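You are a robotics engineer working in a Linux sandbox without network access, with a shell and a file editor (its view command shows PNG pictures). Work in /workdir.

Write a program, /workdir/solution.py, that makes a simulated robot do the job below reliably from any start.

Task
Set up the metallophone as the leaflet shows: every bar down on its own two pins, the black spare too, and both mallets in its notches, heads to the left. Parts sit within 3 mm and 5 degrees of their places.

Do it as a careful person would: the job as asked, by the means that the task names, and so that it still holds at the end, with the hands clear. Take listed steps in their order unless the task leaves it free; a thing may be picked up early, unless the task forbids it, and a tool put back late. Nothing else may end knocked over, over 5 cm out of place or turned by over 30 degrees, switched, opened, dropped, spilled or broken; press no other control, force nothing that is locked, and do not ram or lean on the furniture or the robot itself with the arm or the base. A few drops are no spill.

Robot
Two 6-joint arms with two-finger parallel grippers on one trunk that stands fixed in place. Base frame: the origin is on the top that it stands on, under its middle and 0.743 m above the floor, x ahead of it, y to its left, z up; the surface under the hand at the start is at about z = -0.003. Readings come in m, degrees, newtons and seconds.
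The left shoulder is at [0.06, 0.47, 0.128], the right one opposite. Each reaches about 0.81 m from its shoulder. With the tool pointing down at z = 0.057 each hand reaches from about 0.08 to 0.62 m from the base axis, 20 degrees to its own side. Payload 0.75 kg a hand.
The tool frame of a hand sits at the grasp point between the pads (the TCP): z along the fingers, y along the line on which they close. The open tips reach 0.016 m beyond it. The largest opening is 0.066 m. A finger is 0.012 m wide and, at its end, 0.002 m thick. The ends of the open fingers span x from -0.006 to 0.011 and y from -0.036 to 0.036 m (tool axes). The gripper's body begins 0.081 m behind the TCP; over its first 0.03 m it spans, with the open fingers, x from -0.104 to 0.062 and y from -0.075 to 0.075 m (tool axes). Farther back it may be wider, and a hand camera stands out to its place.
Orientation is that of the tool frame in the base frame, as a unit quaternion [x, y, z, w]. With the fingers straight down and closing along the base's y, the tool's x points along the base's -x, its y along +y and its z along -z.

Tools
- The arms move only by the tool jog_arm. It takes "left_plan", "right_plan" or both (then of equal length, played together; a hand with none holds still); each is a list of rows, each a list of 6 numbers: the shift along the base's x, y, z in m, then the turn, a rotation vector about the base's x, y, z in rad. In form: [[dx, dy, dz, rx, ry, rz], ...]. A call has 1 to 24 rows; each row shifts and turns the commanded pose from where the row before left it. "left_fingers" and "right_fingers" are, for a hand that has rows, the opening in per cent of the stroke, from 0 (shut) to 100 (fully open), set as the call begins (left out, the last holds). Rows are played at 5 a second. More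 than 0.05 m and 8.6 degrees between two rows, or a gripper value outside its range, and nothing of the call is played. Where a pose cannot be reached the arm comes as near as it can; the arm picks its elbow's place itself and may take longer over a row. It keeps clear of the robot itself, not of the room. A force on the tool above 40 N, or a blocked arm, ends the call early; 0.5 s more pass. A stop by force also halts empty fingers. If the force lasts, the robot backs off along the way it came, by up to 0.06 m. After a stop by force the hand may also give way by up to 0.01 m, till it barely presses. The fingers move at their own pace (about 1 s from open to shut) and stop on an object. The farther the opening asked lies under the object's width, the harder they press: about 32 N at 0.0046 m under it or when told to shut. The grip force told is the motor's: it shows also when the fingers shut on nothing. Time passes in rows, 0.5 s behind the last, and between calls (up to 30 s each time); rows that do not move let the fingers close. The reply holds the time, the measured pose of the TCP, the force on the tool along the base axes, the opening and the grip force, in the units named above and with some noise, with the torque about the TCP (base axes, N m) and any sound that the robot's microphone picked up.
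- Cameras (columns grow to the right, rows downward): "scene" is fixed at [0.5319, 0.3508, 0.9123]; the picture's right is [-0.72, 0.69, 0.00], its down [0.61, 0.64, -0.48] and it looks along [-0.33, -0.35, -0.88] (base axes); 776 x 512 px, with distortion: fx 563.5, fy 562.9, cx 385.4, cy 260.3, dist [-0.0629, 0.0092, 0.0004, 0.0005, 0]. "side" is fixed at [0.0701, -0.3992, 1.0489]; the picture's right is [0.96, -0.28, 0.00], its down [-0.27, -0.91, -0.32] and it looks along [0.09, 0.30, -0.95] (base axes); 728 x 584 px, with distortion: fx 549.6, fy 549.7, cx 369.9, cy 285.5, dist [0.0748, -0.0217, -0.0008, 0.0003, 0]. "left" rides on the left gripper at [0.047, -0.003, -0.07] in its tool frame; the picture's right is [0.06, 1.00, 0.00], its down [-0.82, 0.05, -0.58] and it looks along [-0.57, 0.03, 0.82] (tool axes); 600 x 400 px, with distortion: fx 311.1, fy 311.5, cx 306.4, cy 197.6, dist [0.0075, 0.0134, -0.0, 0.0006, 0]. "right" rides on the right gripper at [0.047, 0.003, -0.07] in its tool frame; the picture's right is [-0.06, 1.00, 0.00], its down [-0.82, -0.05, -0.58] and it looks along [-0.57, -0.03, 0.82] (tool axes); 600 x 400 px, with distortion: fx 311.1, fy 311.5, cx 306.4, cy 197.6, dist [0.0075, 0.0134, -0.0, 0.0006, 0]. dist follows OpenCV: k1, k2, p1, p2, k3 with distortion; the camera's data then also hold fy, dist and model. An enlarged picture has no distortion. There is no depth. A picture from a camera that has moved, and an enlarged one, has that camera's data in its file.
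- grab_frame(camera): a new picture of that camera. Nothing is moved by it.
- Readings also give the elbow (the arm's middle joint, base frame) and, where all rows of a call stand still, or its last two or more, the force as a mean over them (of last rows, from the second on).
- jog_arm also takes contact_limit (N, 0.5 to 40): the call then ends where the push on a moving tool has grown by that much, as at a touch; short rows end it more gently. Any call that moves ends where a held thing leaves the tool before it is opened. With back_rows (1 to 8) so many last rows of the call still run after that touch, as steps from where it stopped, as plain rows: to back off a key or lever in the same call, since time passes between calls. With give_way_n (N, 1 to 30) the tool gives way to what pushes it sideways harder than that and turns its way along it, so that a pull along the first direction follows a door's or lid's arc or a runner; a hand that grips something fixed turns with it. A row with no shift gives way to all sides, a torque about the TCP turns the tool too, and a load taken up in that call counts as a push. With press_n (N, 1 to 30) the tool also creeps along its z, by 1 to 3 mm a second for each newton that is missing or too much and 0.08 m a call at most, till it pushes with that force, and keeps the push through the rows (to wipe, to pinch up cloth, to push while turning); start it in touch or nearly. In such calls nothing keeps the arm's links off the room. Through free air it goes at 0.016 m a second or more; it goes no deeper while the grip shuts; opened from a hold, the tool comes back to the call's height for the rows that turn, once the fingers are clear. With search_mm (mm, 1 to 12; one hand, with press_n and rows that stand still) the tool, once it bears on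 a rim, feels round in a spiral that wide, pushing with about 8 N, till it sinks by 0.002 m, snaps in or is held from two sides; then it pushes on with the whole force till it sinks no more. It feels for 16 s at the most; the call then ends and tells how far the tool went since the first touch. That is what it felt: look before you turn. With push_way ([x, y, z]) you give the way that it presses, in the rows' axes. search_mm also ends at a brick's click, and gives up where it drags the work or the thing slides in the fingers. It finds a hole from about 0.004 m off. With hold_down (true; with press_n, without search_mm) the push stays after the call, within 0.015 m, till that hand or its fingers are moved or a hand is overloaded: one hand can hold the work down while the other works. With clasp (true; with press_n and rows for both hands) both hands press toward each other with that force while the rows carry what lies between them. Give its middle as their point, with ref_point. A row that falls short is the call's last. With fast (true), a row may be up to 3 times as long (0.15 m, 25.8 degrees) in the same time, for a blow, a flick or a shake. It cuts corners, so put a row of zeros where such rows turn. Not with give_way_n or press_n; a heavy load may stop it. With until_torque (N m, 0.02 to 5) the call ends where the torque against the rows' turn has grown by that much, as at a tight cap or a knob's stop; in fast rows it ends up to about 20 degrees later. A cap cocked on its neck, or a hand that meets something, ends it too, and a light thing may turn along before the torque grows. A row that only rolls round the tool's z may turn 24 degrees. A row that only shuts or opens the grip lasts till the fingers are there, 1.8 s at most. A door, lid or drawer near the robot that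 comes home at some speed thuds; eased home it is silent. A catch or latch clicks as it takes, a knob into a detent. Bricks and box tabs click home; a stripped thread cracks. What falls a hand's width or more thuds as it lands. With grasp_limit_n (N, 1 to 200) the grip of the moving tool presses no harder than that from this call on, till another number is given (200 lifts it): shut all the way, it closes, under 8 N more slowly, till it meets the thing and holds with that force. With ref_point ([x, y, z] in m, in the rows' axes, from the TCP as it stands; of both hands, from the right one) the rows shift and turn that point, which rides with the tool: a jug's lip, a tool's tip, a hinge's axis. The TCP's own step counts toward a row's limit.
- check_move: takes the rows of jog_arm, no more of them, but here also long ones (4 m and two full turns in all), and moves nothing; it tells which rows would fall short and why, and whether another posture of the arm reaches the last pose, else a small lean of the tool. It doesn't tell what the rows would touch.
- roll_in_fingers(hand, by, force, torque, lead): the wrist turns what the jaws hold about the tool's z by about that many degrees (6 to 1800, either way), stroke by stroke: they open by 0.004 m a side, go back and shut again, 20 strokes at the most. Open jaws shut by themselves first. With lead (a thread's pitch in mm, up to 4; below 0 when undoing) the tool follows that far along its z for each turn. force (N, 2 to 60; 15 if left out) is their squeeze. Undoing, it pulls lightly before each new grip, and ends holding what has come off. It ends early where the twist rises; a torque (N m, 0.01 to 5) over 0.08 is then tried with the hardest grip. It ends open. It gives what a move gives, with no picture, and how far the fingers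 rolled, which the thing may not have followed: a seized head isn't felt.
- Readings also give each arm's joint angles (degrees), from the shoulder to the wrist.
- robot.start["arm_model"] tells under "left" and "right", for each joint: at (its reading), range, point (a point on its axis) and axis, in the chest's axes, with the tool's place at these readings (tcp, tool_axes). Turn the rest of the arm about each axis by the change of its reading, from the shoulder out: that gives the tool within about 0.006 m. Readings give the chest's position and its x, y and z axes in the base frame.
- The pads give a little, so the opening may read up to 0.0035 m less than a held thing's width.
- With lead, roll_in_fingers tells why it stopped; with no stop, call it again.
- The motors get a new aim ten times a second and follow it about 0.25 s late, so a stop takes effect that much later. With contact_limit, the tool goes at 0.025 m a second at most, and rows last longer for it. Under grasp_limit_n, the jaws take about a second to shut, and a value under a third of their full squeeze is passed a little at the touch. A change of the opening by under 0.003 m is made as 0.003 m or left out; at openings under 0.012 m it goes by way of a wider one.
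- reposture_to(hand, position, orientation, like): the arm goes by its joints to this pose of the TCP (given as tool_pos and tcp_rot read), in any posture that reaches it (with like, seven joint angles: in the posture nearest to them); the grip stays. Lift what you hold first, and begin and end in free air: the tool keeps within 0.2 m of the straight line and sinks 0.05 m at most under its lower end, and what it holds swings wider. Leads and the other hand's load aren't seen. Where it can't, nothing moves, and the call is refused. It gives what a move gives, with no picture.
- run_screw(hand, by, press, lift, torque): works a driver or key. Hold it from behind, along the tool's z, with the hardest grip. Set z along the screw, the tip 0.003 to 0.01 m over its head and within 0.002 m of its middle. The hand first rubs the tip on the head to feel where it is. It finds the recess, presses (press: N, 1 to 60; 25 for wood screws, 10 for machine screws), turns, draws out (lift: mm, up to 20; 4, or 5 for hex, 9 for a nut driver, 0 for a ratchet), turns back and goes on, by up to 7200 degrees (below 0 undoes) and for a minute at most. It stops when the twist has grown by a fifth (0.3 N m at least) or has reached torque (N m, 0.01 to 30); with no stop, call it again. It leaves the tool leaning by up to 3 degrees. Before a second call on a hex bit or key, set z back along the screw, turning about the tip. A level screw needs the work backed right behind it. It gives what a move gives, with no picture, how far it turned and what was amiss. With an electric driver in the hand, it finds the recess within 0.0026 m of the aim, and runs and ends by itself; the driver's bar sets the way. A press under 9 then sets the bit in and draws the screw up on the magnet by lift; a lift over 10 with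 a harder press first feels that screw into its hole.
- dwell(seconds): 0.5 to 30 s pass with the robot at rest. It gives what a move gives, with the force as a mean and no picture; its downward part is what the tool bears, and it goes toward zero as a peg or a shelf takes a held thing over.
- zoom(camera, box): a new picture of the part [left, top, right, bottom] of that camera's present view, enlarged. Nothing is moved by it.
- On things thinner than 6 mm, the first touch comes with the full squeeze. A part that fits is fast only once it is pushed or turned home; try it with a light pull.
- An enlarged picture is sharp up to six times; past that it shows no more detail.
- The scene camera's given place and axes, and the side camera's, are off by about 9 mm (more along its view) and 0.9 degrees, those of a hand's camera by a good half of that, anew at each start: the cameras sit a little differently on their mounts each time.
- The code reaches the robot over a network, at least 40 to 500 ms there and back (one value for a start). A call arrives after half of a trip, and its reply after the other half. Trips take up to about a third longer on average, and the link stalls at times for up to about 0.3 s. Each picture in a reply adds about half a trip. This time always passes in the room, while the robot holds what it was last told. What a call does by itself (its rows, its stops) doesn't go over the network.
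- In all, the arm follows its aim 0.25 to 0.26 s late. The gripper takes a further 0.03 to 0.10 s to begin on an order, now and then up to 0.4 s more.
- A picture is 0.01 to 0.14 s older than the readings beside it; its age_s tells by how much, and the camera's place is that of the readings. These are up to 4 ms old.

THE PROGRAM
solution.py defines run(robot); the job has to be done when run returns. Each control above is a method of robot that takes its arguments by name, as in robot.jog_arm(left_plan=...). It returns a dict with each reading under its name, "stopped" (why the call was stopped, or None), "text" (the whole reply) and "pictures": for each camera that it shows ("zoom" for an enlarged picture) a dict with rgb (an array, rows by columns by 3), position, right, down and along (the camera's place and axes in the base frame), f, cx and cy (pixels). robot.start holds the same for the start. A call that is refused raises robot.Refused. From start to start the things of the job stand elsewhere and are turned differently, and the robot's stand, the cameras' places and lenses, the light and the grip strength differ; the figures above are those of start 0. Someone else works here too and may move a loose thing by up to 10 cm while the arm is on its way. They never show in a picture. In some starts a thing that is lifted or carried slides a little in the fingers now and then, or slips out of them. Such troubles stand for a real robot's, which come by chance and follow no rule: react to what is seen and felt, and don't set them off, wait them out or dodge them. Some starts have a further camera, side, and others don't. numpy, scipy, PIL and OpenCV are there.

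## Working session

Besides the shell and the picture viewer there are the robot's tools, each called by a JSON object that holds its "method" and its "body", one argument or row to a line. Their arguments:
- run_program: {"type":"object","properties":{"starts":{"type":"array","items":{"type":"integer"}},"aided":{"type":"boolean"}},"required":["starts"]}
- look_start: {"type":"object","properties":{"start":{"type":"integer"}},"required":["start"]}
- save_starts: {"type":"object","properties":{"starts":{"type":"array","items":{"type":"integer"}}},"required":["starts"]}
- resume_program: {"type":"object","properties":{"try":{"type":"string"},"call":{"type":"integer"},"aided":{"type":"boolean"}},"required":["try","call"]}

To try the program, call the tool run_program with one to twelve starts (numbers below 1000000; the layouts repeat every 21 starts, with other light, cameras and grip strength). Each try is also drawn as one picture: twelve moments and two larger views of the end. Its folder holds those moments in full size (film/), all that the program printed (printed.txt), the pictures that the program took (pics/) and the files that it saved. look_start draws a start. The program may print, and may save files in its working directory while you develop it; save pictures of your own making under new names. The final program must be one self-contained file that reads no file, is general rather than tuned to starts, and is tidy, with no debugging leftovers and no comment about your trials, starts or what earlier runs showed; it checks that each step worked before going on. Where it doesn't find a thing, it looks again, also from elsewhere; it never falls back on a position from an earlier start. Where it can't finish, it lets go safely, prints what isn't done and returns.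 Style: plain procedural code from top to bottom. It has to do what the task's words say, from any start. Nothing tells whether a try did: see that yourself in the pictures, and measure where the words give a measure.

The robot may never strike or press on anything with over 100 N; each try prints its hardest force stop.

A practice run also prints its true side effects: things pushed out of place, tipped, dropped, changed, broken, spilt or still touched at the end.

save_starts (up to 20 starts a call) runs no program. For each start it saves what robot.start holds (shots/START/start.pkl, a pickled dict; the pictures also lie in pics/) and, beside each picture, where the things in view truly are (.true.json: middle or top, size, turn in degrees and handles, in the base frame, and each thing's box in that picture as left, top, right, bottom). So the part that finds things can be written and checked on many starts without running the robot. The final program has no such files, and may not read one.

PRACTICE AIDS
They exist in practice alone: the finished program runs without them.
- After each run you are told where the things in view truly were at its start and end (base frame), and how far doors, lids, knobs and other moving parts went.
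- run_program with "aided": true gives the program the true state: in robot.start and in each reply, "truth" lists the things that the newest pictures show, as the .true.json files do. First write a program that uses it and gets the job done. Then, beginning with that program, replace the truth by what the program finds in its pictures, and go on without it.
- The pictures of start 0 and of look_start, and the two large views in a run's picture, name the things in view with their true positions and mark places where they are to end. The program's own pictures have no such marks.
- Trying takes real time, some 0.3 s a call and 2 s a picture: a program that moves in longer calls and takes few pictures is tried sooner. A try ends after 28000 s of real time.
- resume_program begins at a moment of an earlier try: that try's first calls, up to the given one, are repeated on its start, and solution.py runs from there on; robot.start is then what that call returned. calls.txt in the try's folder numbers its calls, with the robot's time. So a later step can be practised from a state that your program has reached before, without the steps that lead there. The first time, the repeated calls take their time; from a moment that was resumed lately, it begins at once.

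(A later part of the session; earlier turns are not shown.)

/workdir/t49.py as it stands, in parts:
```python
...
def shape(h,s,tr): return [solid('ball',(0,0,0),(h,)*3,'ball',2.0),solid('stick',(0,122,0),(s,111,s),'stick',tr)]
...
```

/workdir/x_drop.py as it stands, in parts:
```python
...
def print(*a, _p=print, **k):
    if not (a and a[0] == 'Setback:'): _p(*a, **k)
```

{"method": "run_program", "body": {
  "starts": [63,65,66,67,71,72,73,74,75,76,77,78]
}}

```text
start 63: the program ran to its end; ended at 1328 s after 597 calls; force stops 0; side effects: none; picture: runs/043_start63/film.png
truly, at the start (base frame, m): metallophone frame middle [0.287, -0.088, 0.026], turned -96.0 degrees; long red bar middle [0.141, 0.233, 0.015], turned 7.0 degrees; long orange bar middle [0.309, -0.453, 0.015], turned 23.0 degrees; long yellow bar middle [0.275, 0.249, 0.015], turned 7.0 degrees; long green bar middle [0.475, -0.383, 0.015], turned 23.0 degrees; long teal bar middle [0.051, 0.222, 0.015], turned 7.0 degrees; long blue bar middle [0.392, -0.418, 0.015], turned 23.0 degrees; long purple bar middle [0.319, 0.255, 0.015], turned 7.0 degrees; short red bar middle [0.433, -0.401, 0.015], turned 23.0 degrees; short orange bar middle [0.185, 0.238, 0.015], turned 7.0 degrees; short yellow bar middle [0.267, -0.47, 0.015], turned 23.0 degrees; short green bar middle [0.516, -0.366, 0.015], turned 23.0 degrees; short teal bar middle [0.096, 0.228, 0.015], turned 7.0 degrees; short blue bar middle [0.35, -0.435, 0.015], turned 23.0 degrees; spare black bar middle [0.23, 0.244, 0.015], turned 7.0 degrees; ball mallet middle [0.457, -0.088, 0.018], turned -89.0 degrees
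truly, at the end (base frame, m): metallophone frame middle [0.287, -0.091, 0.026], turned -95.0 degrees; long red bar middle [0.33, 0.068, 0.043], turned -95.0 degrees; long orange bar middle [0.325, 0.041, 0.043], turned -95.0 degrees; long yellow bar middle [0.325, 0.015, 0.043], turned -95.0 degrees; long green bar middle [0.321, -0.013, 0.043], turned -95.0 degrees; long teal bar middle [0.32, -0.039, 0.043], turned -95.0 degrees; long blue bar middle [0.317, -0.066, 0.043], turned -95.0 degrees; long purple bar middle [0.313, -0.092, 0.043], turned -95.0 degrees; short red bar middle [0.311, -0.12, 0.043], turned -95.0 degrees; short orange bar middle [0.309, -0.146, 0.043], turned -95.0 degrees; short yellow bar middle [0.307, -0.174, 0.043], turned -95.0 degrees; short green bar middle [0.305, -0.201, 0.043], turned -95.0 degrees; short teal bar middle [0.302, -0.229, 0.043], turned -95.0 degrees; short blue bar middle [0.298, -0.255, 0.043], turned -95.0 degrees; spare black bar middle [0.379, -0.213, 0.023], turned 175.0 degrees; ball mallet middle [0.214, -0.085, 0.025], turned -95.0 degrees
Setback: the right arm was stopped: stopped in row 4 (right hand): the held thing left the tool; the commanded pose is now the measured one
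Setback: the right arm was stopped: stopped in row 7 (right hand): the held thing left the tool; the commanded pose is now the measured one
Setback: the right arm was stopped: stopped in row 11 (right hand): the held thing left the tool; the commanded pose is now the measured one
Setback: the right arm was stopped: stopped in row 4 (right hand): the held thing left the tool; the commanded pose is now the measured one
The metallophone is set up.

start 65: the program ran to its end; ended at 1062 s after 512 calls; force stops 0; side effects: none; picture: runs/043_start65/film.png
truly, at the start (base frame, m): metallophone frame middle [0.282, 0.036, 0.025], turned -77.0 degrees; long red bar middle [0.392, 0.374, 0.014], turned 5.0 degrees; long orange bar middle [0.182, -0.278, 0.014], turned -22.0 degrees; long yellow bar middle [0.526, 0.386, 0.014], turned 5.0 degrees; long green bar middle [0.349, -0.345, 0.014], turned -22.0 degrees; long teal bar middle [0.302, 0.366, 0.014], turned 5.0 degrees; long blue bar middle [0.266, -0.311, 0.014], turned -22.0 degrees; long purple bar middle [0.571, 0.39, 0.014], turned 5.0 degrees; short red bar middle [0.308, -0.328, 0.014], turned -22.0 degrees; short orange bar middle [0.437, 0.378, 0.014], turned 5.0 degrees; short yellow bar middle [0.14, -0.262, 0.014], turned -22.0 degrees; short green bar middle [0.391, -0.361, 0.014], turned -22.0 degrees; short teal bar middle [0.347, 0.37, 0.014], turned 5.0 degrees; short blue bar middle [0.258, -0.253, 0.011], turned 165.0 degrees; spare black bar middle [0.481, 0.382, 0.014], turned 5.0 degrees; ball mallet middle [0.481, 0.08, 0.017], turned -88.0 degrees
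truly, at the end (base frame, m): metallophone frame middle [0.282, 0.037, 0.025], turned -77.0 degrees; long red bar middle [0.27, 0.201, 0.042], turned -77.0 degrees; long orange bar middle [0.276, 0.175, 0.042], turned -77.0 degrees; long yellow bar middle [0.284, 0.148, 0.042], turned -77.0 degrees; long green bar middle [0.288, 0.122, 0.042], turned -77.0 degrees; long teal bar middle [0.295, 0.096, 0.042], turned -77.0 degrees; long blue bar middle [0.303, 0.07, 0.042], turned -77.0 degrees; long purple bar middle [0.308, 0.043, 0.042], turned -77.0 degrees; short red bar middle [0.313, 0.017, 0.042], turned -77.0 degrees; short orange bar middle [0.321, -0.009, 0.042], turned -77.0 degrees; short yellow bar middle [0.327, -0.035, 0.042], turned -77.0 degrees; short green bar middle [0.332, -0.062, 0.042], turned -77.0 degrees; short teal bar middle [0.34, -0.087, 0.042], turned -77.0 degrees; short blue bar middle [0.346, -0.115, 0.042], turned -77.0 degrees; spare black bar middle [0.408, -0.05, 0.022], turned -167.0 degrees; ball mallet middle [0.211, 0.02, 0.024], turned -77.0 degrees
The metallophone is set up.

start 66: the program ran to its end; ended at 1239 s after 581 calls; force stops 0; side effects: none; picture: runs/043_start66/film.png
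truly, at the start (base frame, m): metallophone frame middle [0.244, 0.012, 0.02], turned 91.0 degrees; long red bar middle [0.415, 0.34, 0.01], turned 12.0 degrees; long orange bar middle [0.273, -0.321, 0.01], turned 3.0 degrees; long yellow bar middle [0.547, 0.369, 0.01], turned 12.0 degrees; long green bar middle [0.453, -0.313, 0.01], turned 3.0 degrees; long teal bar middle [0.327, 0.321, 0.01], turned 12.0 degrees; long blue bar middle [0.363, -0.317, 0.01], turned 3.0 degrees; long purple bar middle [0.591, 0.379, 0.01], turned 12.0 degrees; short red bar middle [0.408, -0.315, 0.01], turned 3.0 degrees; short orange bar middle [0.459, 0.35, 0.01], turned 12.0 degrees; short yellow bar middle [0.228, -0.323, 0.01], turned 3.0 degrees; short green bar middle [0.498, -0.311, 0.01], turned 3.0 degrees; short teal bar middle [0.371, 0.33, 0.01], turned 12.0 degrees; short blue bar middle [0.345, -0.406, -0.003], turned 17.0 degrees; spare black bar middle [0.503, 0.359, 0.01], turned 12.0 degrees; ball mallet middle [0.482, 0.081, 0.013], turned -93.0 degrees
truly, at the end (base frame, m): metallophone frame middle [0.244, 0.012, 0.02], turned 91.0 degrees; long red bar middle [0.219, -0.152, 0.038], turned 91.0 degrees; long orange bar middle [0.218, -0.125, 0.038], turned 91.0 degrees; long yellow bar middle [0.217, -0.098, 0.038], turned 91.0 degrees; long green bar middle [0.217, -0.071, 0.038], turned 91.0 degrees; long teal bar middle [0.216, -0.044, 0.038], turned 91.0 degrees; long blue bar middle [0.216, -0.015, 0.038], turned 91.0 degrees; long purple bar middle [0.216, 0.01, 0.038], turned 91.0 degrees; short red bar middle [0.215, 0.037, 0.038], turned 91.0 degrees; short orange bar middle [0.216, 0.064, 0.038], turned 91.0 degrees; short yellow bar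 middle [0.215, 0.092, 0.038], turned 90.0 degrees; short green bar middle [0.215, 0.119, 0.038], turned 91.0 degrees; short teal bar middle [0.215, 0.146, 0.038], turned 92.0 degrees; short blue bar middle [0.214, 0.173, 0.038], turned 90.0 degrees; spare black bar middle [0.137, 0.123, 0.018], turned 1.0 degrees; ball mallet middle [0.316, 0.015, 0.02], turned 91.0 degrees
The metallophone is set up.

start 67: the program ran to its end; ended at 1184 s after 552 calls; force stops 0; side effects: none; picture: runs/043_start67/film.png
truly, at the start (base frame, m): metallophone frame middle [0.341, -0.079, 0.024], turned 103.0 degrees; long red bar middle [0.259, 0.265, 0.013], turned 4.0 degrees; long orange bar middle [0.321, -0.441, 0.013], turned -4.0 degrees; long yellow bar middle [0.394, 0.273, 0.013], turned 4.0 degrees; long green bar middle [0.501, -0.453, 0.013], turned -4.0 degrees; long teal bar middle [0.169, 0.259, 0.013], turned 4.0 degrees; long blue bar middle [0.411, -0.447, 0.013], turned -4.0 degrees; long purple bar middle [0.439, 0.276, 0.013], turned 4.0 degrees; short red bar middle [0.456, -0.45, 0.013], turned -4.0 degrees; short orange bar middle [0.304, 0.268, 0.013], turned 4.0 degrees; short yellow bar middle [0.276, -0.438, 0.013], turned -4.0 degrees; short green bar middle [0.546, -0.456, 0.013], turned -4.0 degrees; short teal bar middle [0.214, 0.262, 0.013], turned 4.0 degrees; short blue bar middle [0.366, -0.444, 0.013], turned -4.0 degrees; spare black bar middle [0.349, 0.271, 0.013], turned 4.0 degrees; ball mallet middle [0.522, -0.075, 0.016], turned -88.0 degrees
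truly, at the end (base frame, m): metallophone frame middle [0.341, -0.079, 0.024], turned 103.0 degrees; long red bar middle [0.351, -0.244, 0.041], turned 103.0 degrees; long orange bar middle [0.345, -0.217, 0.041], turned 102.0 degrees; long yellow bar middle [0.338, -0.19, 0.041], turned 103.0 degrees; long green bar middle [0.332, -0.164, 0.041], turned 103.0 degrees; long teal bar middle [0.326, -0.138, 0.041], turned 103.0 degrees; long blue bar middle [0.32, -0.112, 0.041], turned 103.0 degrees; long purple bar middle [0.314, -0.085, 0.041], turned 103.0 degrees; short red bar middle [0.308, -0.06, 0.041], turned 103.0 degrees; short orange bar middle [0.302, -0.033, 0.041], turned 103.0 degrees; short yellow bar middle [0.296, -0.007, 0.041], turned 103.0 degrees; short green bar middle [0.289, 0.02, 0.041], turned 103.0 degrees; short teal bar middle [0.284, 0.046, 0.041], turned 103.0 degrees; short blue bar middle [0.278, 0.072, 0.041], turned 103.0 degrees; spare black bar middle [0.214, 0.007, 0.021], turned 13.0 degrees; ball mallet middle [0.412, -0.061, 0.023], turned 103.0 degrees
The metallophone is set up.

start 71: the program ran to its end; ended at 1273 s after 529 calls; force stops 0; side effects: none; picture: runs/043_start71/film.png
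truly, at the start (base frame, m): metallophone frame middle [0.305, 0.052, 0.028], turned -94.0 degrees; long red bar middle [0.409, 0.377, 0.018], turned -2.0 degrees; long orange bar middle [0.216, -0.339, 0.018], turned 1.0 degrees; long yellow bar middle [0.544, 0.372, 0.018], turned -2.0 degrees; long green bar middle [0.396, -0.336, 0.018], turned 1.0 degrees; long teal bar middle [0.319, 0.381, 0.018], turned -2.0 degrees; long blue bar middle [0.306, -0.337, 0.018], turned 1.0 degrees; long purple bar middle [0.589, 0.37, 0.018], turned -2.0 degrees; short red bar middle [0.351, -0.336, 0.018], turned 1.0 degrees; short orange bar middle [0.454, 0.375, 0.018], turned -2.0 degrees; short yellow bar middle [0.171, -0.339, 0.018], turned 1.0 degrees; short green bar middle [0.441, -0.335, 0.018], turned 1.0 degrees; short teal bar middle [0.364, 0.379, 0.018], turned -2.0 degrees; short blue bar middle [0.273, -0.266, 0.011], turned 162.0 degrees; spare black bar middle [0.499, 0.374, 0.018], turned -2.0 degrees; ball mallet middle [0.46, -0.005, 0.02], turned -91.0 degrees
truly, at the end (base frame, m): metallophone frame middle [0.305, 0.052, 0.028], turned -94.0 degrees; long red bar middle [0.342, 0.211, 0.046], turned -94.0 degrees; long orange bar middle [0.341, 0.185, 0.046], turned -93.0 degrees; long yellow bar middle [0.34, 0.158, 0.046], turned -93.0 degrees; long green bar middle [0.337, 0.132, 0.046], turned -94.0 degrees; long teal bar middle [0.336, 0.105, 0.046], turned -94.0 degrees; long blue bar middle [0.334, 0.078, 0.046], turned -94.0 degrees; long purple bar middle [0.331, 0.051, 0.046], turned -94.0 degrees; short red bar middle [0.33, 0.024, 0.046], turned -94.0 degrees; short orange bar middle [0.328, -0.003, 0.046], turned -94.0 degrees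; short yellow bar middle [0.328, -0.03, 0.046], turned -94.0 degrees; short green bar middle [0.324, -0.057, 0.046], turned -94.0 degrees; short teal bar middle [0.323, -0.084, 0.046], turned -94.0 degrees; short blue bar middle [0.321, -0.112, 0.046], turned -94.0 degrees; spare black bar middle [0.402, -0.066, 0.026], turned 176.0 degrees; ball mallet middle [0.201, 0.058, 0.027], turned -94.0 degrees
Setback: the right arm was stopped: stopped in row 8 (right hand): the held thing left the tool; the commanded pose is now the measured one
The metallophone is set up.

start 72: the program ran to its end; ended at 1172 s after 484 calls; force stops 0; side effects: none; picture: runs/043_start72/film.png
truly, at the start (base frame, m): metallophone frame middle [0.26, 0.041, 0.024], turned 0.0 degrees; long red bar middle [0.325, 0.344, 0.014], turned 17.0 degrees; long orange bar middle [0.198, -0.215, 0.014], turned -22.0 degrees; long yellow bar middle [0.454, 0.383, 0.014], turned 17.0 degrees; long green bar middle [0.365, -0.283, 0.014], turned -22.0 degrees; long teal bar middle [0.239, 0.317, 0.014], turned 17.0 degrees; long blue bar middle [0.282, -0.249, 0.014], turned -22.0 degrees; long purple bar middle [0.497, 0.397, 0.014], turned 17.0 degrees; short red bar middle [0.324, -0.266, 0.014], turned -22.0 degrees; short orange bar middle [0.368, 0.357, 0.014], turned 17.0 degrees; short yellow bar middle [0.157, -0.199, 0.014], turned -22.0 degrees; short green bar middle [0.407, -0.3, 0.014], turned -22.0 degrees; short teal bar middle [0.282, 0.33, 0.014], turned 17.0 degrees; short blue bar middle [0.228, -0.311, 0.006], turned -15.0 degrees; spare black bar middle [0.411, 0.37, 0.014], turned 17.0 degrees; ball mallet middle [0.494, 0.008, 0.016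], turned -97.0 degrees
truly, at the end (base frame, m): metallophone frame middle [0.259, 0.041, 0.024], turned 0.0 degrees; long red bar middle [0.097, 0.068, 0.042], turned 0.0 degrees; long orange bar middle [0.124, 0.068, 0.042], turned 0.0 degrees; long yellow bar middle [0.151, 0.069, 0.042], turned 0.0 degrees; long green bar middle [0.178, 0.069, 0.042], turned 0.0 degrees; long teal bar middle [0.205, 0.069, 0.042], turned 0.0 degrees; long blue bar middle [0.232, 0.069, 0.042], turned 0.0 degrees; long purple bar middle [0.259, 0.068, 0.042], turned 0.0 degrees; short red bar middle [0.286, 0.068, 0.042], turned -1.0 degrees; short orange bar middle [0.313, 0.067, 0.042], turned 0.0 degrees; short yellow bar middle [0.34, 0.067, 0.042], turned 0.0 degrees; short green bar middle [0.367, 0.069, 0.042], turned 0.0 degrees; short teal bar middle [0.394, 0.068, 0.042], turned 0.0 degrees; short blue bar middle [0.422, 0.067, 0.042], turned -1.0 degrees; spare black bar middle [0.372, 0.145, 0.022], turned -91.0 degrees; ball mallet middle [0.26, -0.032, 0.023], turned 0.0 degrees
Setback: the right arm was stopped: stopped in row 8 (right hand): the held thing left the tool; the commanded pose is now the measured one
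The metallophone is set up.

start 73: the program ran to its end; ended at 1225 s after 520 calls; force stops 0; side effects: none; picture: runs/043_start73/film.png
truly, at the start (base frame, m): metallophone frame middle [0.305, 0.033, 0.025], turned -82.0 degrees; long red bar middle [0.281, 0.359, 0.015], turned 14.0 degrees; long orange bar middle [0.388, -0.321, 0.015], turned 20.0 degrees; long yellow bar middle [0.412, 0.392, 0.015], turned 14.0 degrees; long green bar middle [0.557, -0.259, 0.015], turned 20.0 degrees; long teal bar middle [0.193, 0.338, 0.015], turned 14.0 degrees; long blue bar middle [0.472, -0.29, 0.015], turned 20.0 degrees; long purple bar middle [0.455, 0.403, 0.015], turned 14.0 degrees; short red bar middle [0.514, -0.275, 0.015], turned 20.0 degrees; short orange bar middle [0.324, 0.37, 0.015], turned 14.0 degrees; short yellow bar middle [0.345, -0.337, 0.015], turned 20.0 degrees; short green bar middle [0.599, -0.244, 0.015], turned 20.0 degrees; short teal bar middle [0.237, 0.349, 0.015], turned 14.0 degrees; short blue bar middle [0.43, -0.306, 0.015], turned 20.0 degrees; spare black bar middle [0.368, 0.381, 0.015], turned 14.0 degrees; ball mallet middle [0.463, 0.066, 0.017], turned -79.0 degrees
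truly, at the end (base frame, m): metallophone frame middle [0.305, 0.033, 0.025], turned -82.0 degrees; long red bar middle [0.31, 0.198, 0.043], turned -82.0 degrees; long orange bar middle [0.314, 0.171, 0.043], turned -82.0 degrees; long yellow bar middle [0.317, 0.143, 0.043], turned -83.0 degrees; long green bar middle [0.321, 0.118, 0.043], turned -82.0 degrees; long teal bar middle [0.325, 0.091, 0.043], turned -82.0 degrees; long blue bar middle [0.327, 0.064, 0.043], turned -82.0 degrees; long purple bar middle [0.333, 0.038, 0.043], turned -82.0 degrees; short red bar middle [0.335, 0.011, 0.043], turned -82.0 degrees; short orange bar middle [0.339, -0.016, 0.043], turned -83.0 degrees; short yellow bar middle [0.342, -0.044, 0.043], turned -83.0 degrees; short green bar middle [0.346, -0.07, 0.043], turned -82.0 degrees; short teal bar middle [0.351, -0.096, 0.043], turned -82.0 degrees; short blue bar middle [0.353, -0.124, 0.043], turned -82.0 degrees; spare black bar middle [0.423, -0.064, 0.023], turned -172.0 degrees; ball mallet middle [0.232, 0.023, 0.024], turned -82.0 degrees
The metallophone is set up.

start 74: the program ran to its end; ended at 1771 s after 767 calls; force stops 1, the hardest at 42 N; side effects: none; picture: runs/043_start74/film.png
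truly, at the start (base frame, m): metallophone frame middle [0.312, -0.025, 0.02], turned -102.0 degrees; long red bar middle [0.312, 0.34, 0.009], turned -15.0 degrees; long orange bar middle [0.41, -0.393, 0.009], turned 18.0 degrees; long yellow bar middle [0.443, 0.305, 0.009], turned -15.0 degrees; long green bar middle [0.581, -0.337, 0.009], turned 18.0 degrees; long teal bar middle [0.225, 0.363, 0.009], turned -15.0 degrees; long blue bar middle [0.496, -0.365, 0.009], turned 18.0 degrees; long purple bar middle [0.486, 0.294, 0.009], turned -15.0 degrees; short red bar middle [0.539, -0.351, 0.009], turned 18.0 degrees; short orange bar middle [0.356, 0.328, 0.009], turned -15.0 degrees; short yellow bar middle [0.367, -0.406, 0.009], turned 18.0 degrees; short green bar middle [0.624, -0.323, 0.009], turned 18.0 degrees; short teal bar middle [0.269, 0.351, 0.009], turned -15.0 degrees; short blue bar middle [0.453, -0.379, 0.009], turned 18.0 degrees; spare black bar middle [0.399, 0.317, 0.009], turned -15.0 degrees; ball mallet middle [0.512, -0.025, 0.012], turned -95.0 degrees
truly, at the end (base frame, m): metallophone frame middle [0.312, -0.025, 0.02], turned -102.0 degrees; long red bar middle [0.372, 0.129, 0.037], turned -102.0 degrees; long orange bar middle [0.365, 0.103, 0.037], turned -102.0 degrees; long yellow bar middle [0.359, 0.076, 0.037], turned -102.0 degrees; long green bar middle [0.355, 0.05, 0.037], turned -102.0 degrees; long teal bar middle [0.35, 0.023, 0.037], turned -102.0 degrees; long blue bar middle [0.343, -0.003, 0.037], turned -102.0 degrees; long purple bar middle [0.339, -0.031, 0.037], turned -102.0 degrees; short red bar middle [0.332, -0.056, 0.037], turned -103.0 degrees; short orange bar middle [0.328, -0.082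, 0.037], turned -102.0 degrees; short yellow bar middle [0.321, -0.109, 0.037], turned -102.0 degrees; short green bar middle [0.315, -0.136, 0.037], turned -101.0 degrees; short teal bar middle [0.31, -0.161, 0.037], turned -101.0 degrees; short blue bar middle [0.304, -0.189, 0.037], turned -102.0 degrees; spare black bar middle [0.389, -0.156, 0.017], turned 168.0 degrees; ball mallet middle [0.239, -0.011, 0.019], turned -102.0 degrees
Setback: the frame is not where it was
Setback: the fingers did not get down beside the spare black bar
Setback: the fingers did not get down beside the long green bar
Setback: the fingers did not get down beside the long teal bar
Setback: the fingers did not get down beside the long teal bar
Setback: the fingers did not get down beside the long teal bar
Setback: the fingers did not get down beside the long teal bar
Setback: the left arm was stopped: stopped in row 7 (left hand): the force on the tool passed its limit at 42 N (the readings are from after the stop); the commanded pose is now the measured one
The metallophone is set up.

start 75: the program ran to its end; ended at 1028 s after 477 calls; force stops 0; side effects: none; picture: runs/043_start75/film.png
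truly, at the start (base frame, m): metallophone frame middle [0.21, -0.036, 0.028], turned -80.0 degrees; long red bar middle [0.181, 0.29, 0.017], turned 19.0 degrees; long orange bar middle [0.308, -0.353, 0.017], turned -5.0 degrees; long yellow bar middle [0.308, 0.334, 0.017], turned 19.0 degrees; long green bar middle [0.488, -0.369, 0.017], turned -5.0 degrees; long teal bar middle [0.096, 0.261, 0.017], turned 19.0 degrees; long blue bar middle [0.398, -0.361, 0.017], turned -5.0 degrees; long purple bar middle [0.351, 0.349, 0.017], turned 19.0 degrees; short red bar middle [0.443, -0.365, 0.017], turned -5.0 degrees; short orange bar middle [0.223, 0.305, 0.017], turned 19.0 degrees; short yellow bar middle [0.264, -0.349, 0.017], turned -5.0 degrees; short green bar middle [0.532, -0.373, 0.017], turned -5.0 degrees; short teal bar middle [0.138, 0.275, 0.017], turned 19.0 degrees; short blue bar middle [0.353, -0.357, 0.017], turned -5.0 degrees; spare black bar middle [0.266, 0.32, 0.017], turned 19.0 degrees; ball mallet middle [0.369, -0.028, 0.02], turned -80.0 degrees
truly, at the end (base frame, m): metallophone frame middle [0.21, -0.036, 0.028], turned -80.0 degrees; long red bar middle [0.21, 0.129, 0.045], turned -80.0 degrees; long orange bar middle [0.214, 0.103, 0.045], turned -80.0 degrees; long yellow bar middle [0.218, 0.076, 0.045], turned -80.0 degrees; long green bar middle [0.223, 0.049, 0.045], turned -80.0 degrees; long teal bar middle [0.228, 0.022, 0.045], turned -81.0 degrees; long blue bar middle [0.232, -0.004, 0.045], turned -80.0 degrees; long purple bar middle [0.236, -0.031, 0.045], turned -81.0 degrees; short red bar middle [0.24, -0.058, 0.045], turned -80.0 degrees; short orange bar middle [0.246, -0.084, 0.045], turned -80.0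 degrees; short yellow bar middle [0.249, -0.11, 0.045], turned -80.0 degrees; short green bar middle [0.255, -0.137, 0.045], turned -80.0 degrees; short teal bar middle [0.259, -0.163, 0.045], turned -80.0 degrees; short blue bar middle [0.263, -0.191, 0.045], turned -80.0 degrees; spare black bar middle [0.331, -0.129, 0.025], turned -170.0 degrees; ball mallet middle [0.139, -0.049, 0.027], turned -80.0 degrees
The metallophone is set up.

start 76: the program ran to its end; ended at 1117 s after 518 calls; force stops 0; side effects: none; picture: runs/043_start76/film.png
truly, at the start (base frame, m): metallophone frame middle [0.279, -0.034, 0.022], turned -75.0 degrees; long red bar middle [0.19, 0.283, 0.012], turned 12.0 degrees; long orange bar middle [0.338, -0.372, 0.012], turned 25.0 degrees; long yellow bar middle [0.322, 0.31, 0.012], turned 12.0 degrees; long green bar middle [0.501, -0.296, 0.012], turned 25.0 degrees; long teal bar middle [0.102, 0.265, 0.012], turned 12.0 degrees; long blue bar middle [0.419, -0.334, 0.012], turned 25.0 degrees; long purple bar middle [0.366, 0.319, 0.012], turned 12.0 degrees; short red bar middle [0.46, -0.315, 0.012], turned 25.0 degrees; short orange bar middle [0.234, 0.292, 0.012], turned 12.0 degrees; short yellow bar middle [0.297, -0.391, 0.012], turned 25.0 degrees; short green bar middle [0.541, -0.276, 0.012], turned 25.0 degrees; short teal bar middle [0.146, 0.274, 0.012], turned 12.0 degrees; short blue bar middle [0.424, -0.43, -0.001], turned -135.0 degrees; spare black bar middle [0.278, 0.301, 0.012], turned 12.0 degrees; ball mallet middle [0.44, -0.021, 0.014], turned -78.0 degrees
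truly, at the end (base frame, m): metallophone frame middle [0.279, -0.034, 0.022], turned -75.0 degrees; long red bar middle [0.262, 0.13, 0.04], turned -75.0 degrees; long orange bar middle [0.269, 0.104, 0.04], turned -75.0 degrees; long yellow bar middle [0.276, 0.077, 0.04], turned -76.0 degrees; long green bar middle [0.283, 0.052, 0.04], turned -75.0 degrees; long teal bar middle [0.29, 0.025, 0.04], turned -75.0 degrees; long blue bar middle [0.296, 0.0, 0.04], turned -75.0 degrees; long purple bar middle [0.305, -0.026, 0.04], turned -75.0 degrees; short red bar middle [0.311, -0.053, 0.04], turned -75.0 degrees; short orange bar middle [0.319, -0.078, 0.04], turned -75.0 degrees; short yellow bar middle [0.326, -0.104, 0.04], turned -75.0 degrees; short green bar middle [0.333, -0.13, 0.04], turned -75.0 degrees; short teal bar middle [0.338, -0.157, 0.04], turned -75.0 degrees; short blue bar middle [0.346, -0.183, 0.04], turned -75.0 degrees; spare black bar middle [0.407, -0.116, 0.02], turned -165.0 degrees; ball mallet middle [0.209, -0.055, 0.021], turned -75.0 degrees
Setback: the fingers did not get down beside the short blue bar
The metallophone is set up.

start 77: the program ran to its end; ended at 1424 s after 551 calls; force stops 0; side effects: none; picture: runs/043_start77/film.png
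truly, at the start (base frame, m): metallophone frame middle [0.256, -0.08, 0.019], turned -73.0 degrees; long red bar middle [0.275, 0.254, 0.009], turned 22.0 degrees; long orange bar middle [0.345, -0.387, 0.009], turned 10.0 degrees; long yellow bar middle [0.401, 0.304, 0.009], turned 22.0 degrees; long green bar middle [0.522, -0.356, 0.009], turned 10.0 degrees; long teal bar middle [0.192, 0.22, 0.009], turned 22.0 degrees; long blue bar middle [0.434, -0.371, 0.009], turned 10.0 degrees; long purple bar middle [0.443, 0.32, 0.009], turned 22.0 degrees; short red bar middle [0.478, -0.363, 0.009], turned 10.0 degrees; short orange bar middle [0.317, 0.27, 0.009], turned 22.0 degrees; short yellow bar middle [0.301, -0.394, 0.009], turned 10.0 degrees; short green bar middle [0.567, -0.348, 0.009], turned 10.0 degrees; short teal bar middle [0.233, 0.237, 0.009], turned 22.0 degrees; short blue bar middle [0.389, -0.379, 0.009], turned 10.0 degrees; spare black bar middle [0.359, 0.287, 0.009], turned 22.0 degrees; ball mallet middle [0.471, -0.103, 0.011], turned -77.0 degrees
truly, at the end (base frame, m): metallophone frame middle [0.256, -0.08, 0.019], turned -73.0 degrees; long red bar middle [0.235, 0.084, 0.037], turned -73.0 degrees; long orange bar middle [0.243, 0.058, 0.037], turned -73.0 degrees; long yellow bar middle [0.25, 0.032, 0.037], turned -73.0 degrees; long green bar middle [0.26, 0.005, 0.037], turned -73.0 degrees; long teal bar middle [0.266, -0.019, 0.037], turned -73.0 degrees; long blue bar middle [0.275, -0.045, 0.037], turned -73.0 degrees; long purple bar middle [0.282, -0.072, 0.037], turned -73.0 degrees; short red bar middle [0.289, -0.098, 0.037], turned -73.0 degrees; short orange bar middle [0.298, -0.123, 0.037], turned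 -73.0 degrees; short yellow bar middle [0.306, -0.149, 0.037], turned -73.0 degrees; short green bar middle [0.312, -0.176, 0.037], turned -73.0 degrees; short teal bar middle [0.321, -0.2, 0.037], turned -73.0 degrees; short blue bar middle [0.328, -0.227, 0.037], turned -73.0 degrees; spare black bar middle [0.388, -0.157, 0.017], turned -163.0 degrees; ball mallet middle [0.187, -0.101, 0.018], turned -74.0 degrees
The metallophone is set up.

start 78: the program ran to its end; ended at 1084 s after 506 calls; force stops 0; side effects: none; picture: runs/043_start78/film.png
truly, at the start (base frame, m): metallophone frame middle [0.269, -0.062, 0.026], turned 97.0 degrees; long red bar middle [0.398, 0.305, 0.016], turned 10.0 degrees; long orange bar middle [0.399, -0.34, 0.016], turned 10.0 degrees; long yellow bar middle [0.531, 0.328, 0.016], turned 10.0 degrees; long green bar middle [0.576, -0.308, 0.016], turned 10.0 degrees; long teal bar middle [0.31, 0.29, 0.016], turned 10.0 degrees; long blue bar middle [0.487, -0.324, 0.016], turned 10.0 degrees; long purple bar middle [0.576, 0.335, 0.016], turned 10.0 degrees; short red bar middle [0.531, -0.316, 0.016], turned 10.0 degrees; short orange bar middle [0.443, 0.313, 0.016], turned 10.0 degrees; short yellow bar middle [0.354, -0.347, 0.016], turned 10.0 degrees; short green bar middle [0.62, -0.3, 0.016], turned 10.0 degrees; short teal bar middle [0.354, 0.298, 0.016], turned 10.0 degrees; short blue bar middle [0.443, -0.332, 0.016], turned 10.0 degrees; spare black bar middle [0.487, 0.32, 0.016], turned 10.0 degrees; ball mallet middle [0.486, -0.095, 0.019], turned -91.0 degrees
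truly, at the end (base frame, m): metallophone frame middle [0.269, -0.062, 0.026], turned 97.0 degrees; long red bar middle [0.261, -0.227, 0.044], turned 97.0 degrees; long orange bar middle [0.257, -0.199, 0.044], turned 97.0 degrees; long yellow bar middle [0.254, -0.173, 0.044], turned 96.0 degrees; long green bar middle [0.251, -0.147, 0.044], turned 97.0 degrees; long teal bar middle [0.248, -0.12, 0.044], turned 97.0 degrees; long blue bar middle [0.245, -0.093, 0.044], turned 97.0 degrees; long purple bar middle [0.242, -0.066, 0.044], turned 97.0 degrees; short red bar middle [0.24, -0.039, 0.044], turned 97.0 degrees; short orange bar middle [0.236, -0.012, 0.044], turned 97.0 degrees; short yellow bar middle [0.234, 0.015, 0.044], turned 96.0 degrees; short green bar middle [0.231, 0.041, 0.044], turned 97.0 degrees; short teal bar middle [0.226, 0.068, 0.044], turned 97.0 degrees; short blue bar middle [0.223, 0.096, 0.044], turned 97.0 degrees; spare black bar middle [0.152, 0.038, 0.024], turned 6.0 degrees; ball mallet middle [0.371, -0.048, 0.026], turned 97.0 degrees
The metallophone is set up.
```

```bash
cd /workdir && cp solution.py old/final_043.py && ls runs/043_start74 runs/043_start74/film && ls runs/043_start74/pics | wc -l && python3 -c "
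from PIL import Image
import glob
for f in sorted(glob.glob('runs/043_start74/film/*.png')): print(f, Image.open(f).size)
print(Image.open('runs/043_start74/film.png').size)"; head -c 1500 runs/043_start74/calls.txt
```

```text
runs/043_start74:
calls.txt
film
film.png
pics
printed.txt
solution.py

runs/043_start74/film:
00_0s.png
01_64s.png
02_112s.png
03_167s.png
04_268s.png
05_415s.png
06_644s.png
07_839s.png
08_1038s.png
09_1213s.png
10_1497s.png
11_1771s.png
516
runs/043_start74/film/00_0s.png (640, 400)
runs/043_start74/film/01_64s.png (640, 400)
runs/043_start74/film/02_112s.png (640, 400)
runs/043_start74/film/03_167s.png (640, 400)
runs/043_start74/film/04_268s.png (640, 400)
runs/043_start74/film/05_415s.png (640, 400)
runs/043_start74/film/06_644s.png (640, 400)
runs/043_start74/film/07_839s.png (640, 400)
runs/043_start74/film/08_1038s.png (640, 400)
runs/043_start74/film/09_1213s.png (640, 400)
runs/043_start74/film/10_1497s.png (640, 400)
runs/043_start74/film/11_1771s.png (640, 400)
(1280, 1000)
1 7.5 s jog_arm
2 10.9 s jog_arm
3 11.0 s grab_frame
4 12.8 s grab_frame
5 18.2 s jog_arm
6 18.4 s grab_frame
7 22.0 s jog_arm
8 22.2 s grab_frame
9 25.2 s jog_arm
10 25.3 s grab_frame
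11 29.8 s jog_arm
12 33.8 s jog_arm
13 34.0 s grab_frame
14 37.6 s jog_arm
15 37.7 s grab_frame
16 40.9 s jog_arm
17 41.1 s grab_frame
18 50.4 s jog_arm
19 55.2 s jog_arm
20 55.4 s grab_frame
21 63.5 s jog_arm
22 69.0 s jog_arm
23 70.2 s jog_arm
24 74.1 s jog_arm
25 74.2 s grab_frame
26 78.1 s jog_arm
27 78.2 s grab_frame
28 81.1 s jog_arm
29 81.2 s grab_frame
30 83.6 s jog_arm
31 83.8 s grab_frame
32 86.2 s jog_arm
33 86.3 s grab_frame
34 88.1 s jog_arm
35 90.4 s jog_arm
36 92.0 s jog_arm
37 96.1 s jog_arm
38 96.2 s grab_frame
39 100.0 s jog_arm
40 100.1 s grab_frame
41 103.7 s jog_arm
42 106.0 s jog_arm
43 108.3 s jog_arm
44 110.5 s jog_arm
45 112.2 s jog_arm
46 116.2 s jog_arm
47 120.8 s jog_arm
48 121.0 s grab_frame
49 125.6 s jog_arm
50 125.8 s grab_frame
51 127.5 s grab_frame
52 132.9 s jog_arm
53 133.0 s grab_frame
54 137.1 s jog_arm
55 137.2 s grab_frame
56 140.2 s jog_arm
57 140.3 s grab_frame
58 143.2 s jog_arm
59 143.3 s grab_frame
60 147.8 s jog_arm
61 151.7 s jog_arm
62 151.8 s grab_frame
63 154.6 s jog_arm
64 154.8 s grab_frame
65 157.6 s jog_arm
66 157.7 s grab_frame
67 162.2 s jog_arm
68 162.3 s grab_frame
69 166.8 s jog_arm
70 172.2 s jog_arm
71 173.5 s jog_arm
72 177.1 s jog_arm
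73 177.3 s grab_frame
74 179.9 s jog_arm
75 181.7 s jog_arm
76 181.9 s grab_frame
77 184.8 s jog_ar
```

View /workdir/runs/043_start74/film.png

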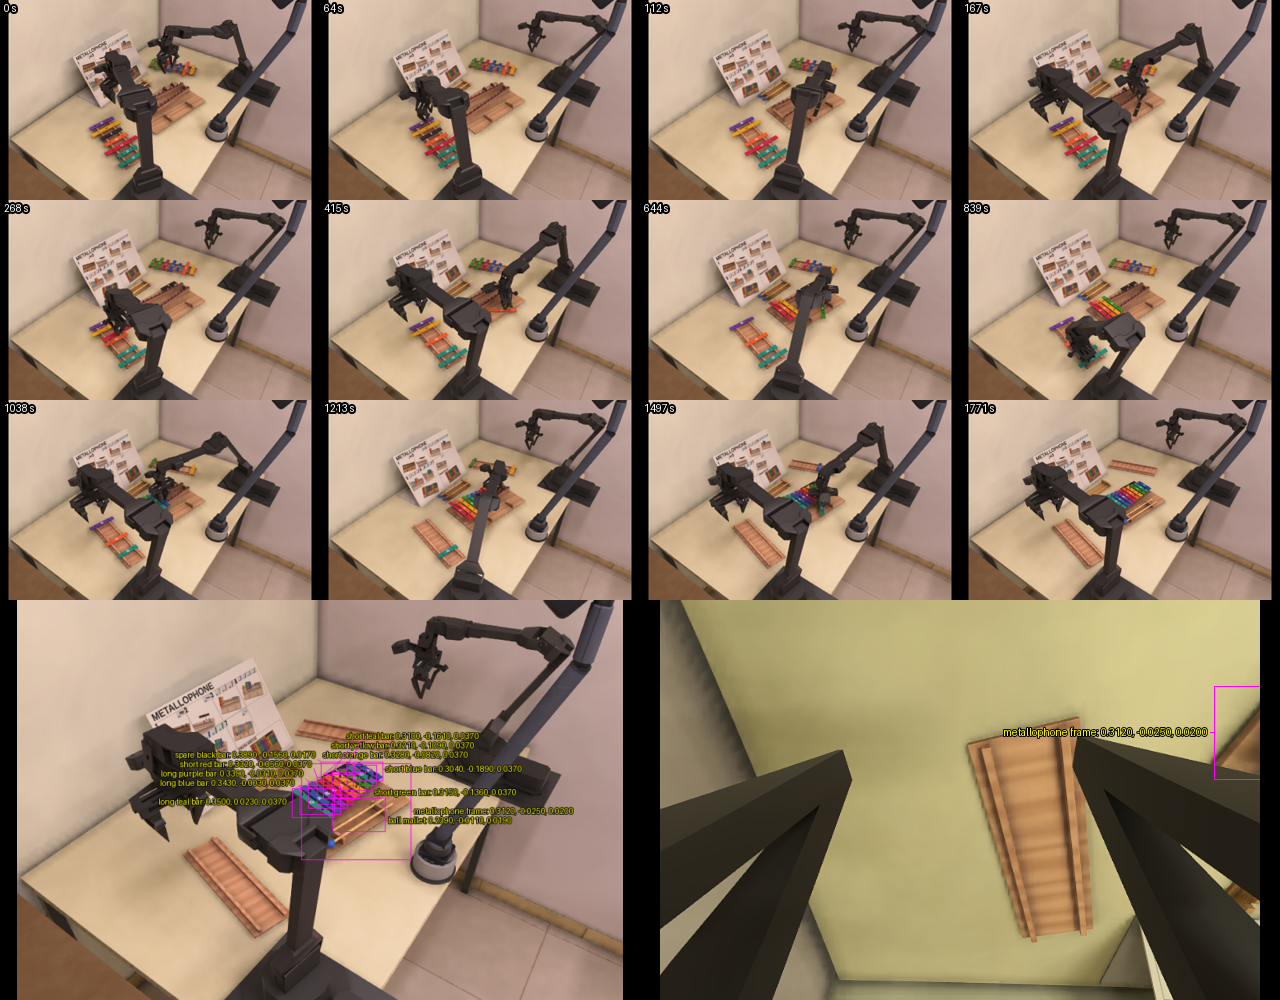

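```bash
cd /workdir && ls runs/043_start74/pics | tail -8; ls runs/043_start74/pics | head -8; for s in 63 65 66 67 71 72 73 74 75 76 77 78; do echo $s $(ls runs/043_start$s/pics | wc -l) $(ls runs/043_start$s/pics | grep -v json | tail -2) $(grep -c zoom runs/043_start$s/calls.txt) $(tail -1 runs/043_start$s/calls.txt); done
```

```text
821_right.json
821_right.png
823_right.json
823_right.png
825_right.json
825_right.png
827_right.json
827_right.png
000_left.json
000_left.png
000_right.json
000_right.png
000_scene.json
000_scene.png
000_side.json
000_side.png
63 388 653_side.png 654_zoom.png 1 597 1327.7 s zoom
65 334 560_right.png 564_left.png 2 512 1062.1 s jog_arm
66 386 636_side.png 637_zoom.png 3 581 1239.4 s zoom
67 342 606_side.png 607_zoom.png 2 552 1184.0 s zoom
71 338 586_side.png 587_zoom.png 1 529 1273.0 s zoom
72 316 539_zoom.png 540_zoom.png 2 484 1171.4 s zoom
73 326 576_side.png 577_zoom.png 1 520 1224.8 s zoom
74 516 825_right.png 827_right.png 2 767 1770.9 s jog_arm
75 302 532_side.png 533_zoom.png 1 477 1027.7 s zoom
76 328 575_side.png 576_zoom.png 1 518 1116.9 s zoom
77 356 608_zoom.png 609_zoom.png 3 551 1423.8 s zoom
78 322 560_side.png 561_zoom.png 1 506 1084.2 s zoom
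```

```bash
cd /workdir && cat > ends.py <<'E'
import sys,glob,cv2,numpy as np
run=sys.argv[1]; ims=[]
for d in sorted(glob.glob(f'runs/{run}_start*')):
    f=sorted(glob.glob(d+'/pics/*zoom.png'))[-1]
    im=cv2.imread(f); s=min(640/im.shape[1],520/im.shape[0]); im=cv2.resize(im,None,fx=s,fy=s,interpolation=cv2.INTER_AREA)
    c=np.zeros((520,640,3),np.uint8); c[:im.shape[0],:im.shape[1]]=im[:520,:640]
    cv2.putText(c,d.split('start')[1]+' '+f.split('/')[-1],(5,20),0,0.7,(255,255,255),2); ims.append(c)
for k in range(0,len(ims),6):
    g=ims[k:k+6]; g+=[np.zeros_like(g[0])]*(6-len(g))
    cv2.imwrite(f'ends{k//6}.png',np.vstack([np.hstack(g[:3]),np.hstack(g[3:])]))
E
python3 ends.py 043; tail -12 runs/043_start65/calls.txt; tail -14 runs/043_start74/calls.txt
```

```text
501 1031.7 s jog_arm
502 1031.8 s grab_frame
503 1035.2 s jog_arm
504 1035.3 s grab_frame
505 1038.6 s jog_arm
506 1038.7 s grab_frame
507 1044.0 s jog_arm
508 1047.2 s jog_arm
509 1052.6 s jog_arm
510 1052.6 s grab_frame
511 1056.7 s jog_arm
512 1062.1 s jog_arm
754 1740.7 s jog_arm
755 1740.8 s grab_frame
756 1744.3 s jog_arm
757 1744.4 s grab_frame
758 1749.4 s jog_arm
759 1753.2 s jog_arm
760 1753.4 s grab_frame
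761 1757.0 s jog_arm
762 1757.1 s grab_frame
763 1760.6 s jog_arm
764 1760.7 s grab_frame
765 1765.5 s jog_arm
766 1765.6 s grab_frame
767 1770.9 s jog_arm
```

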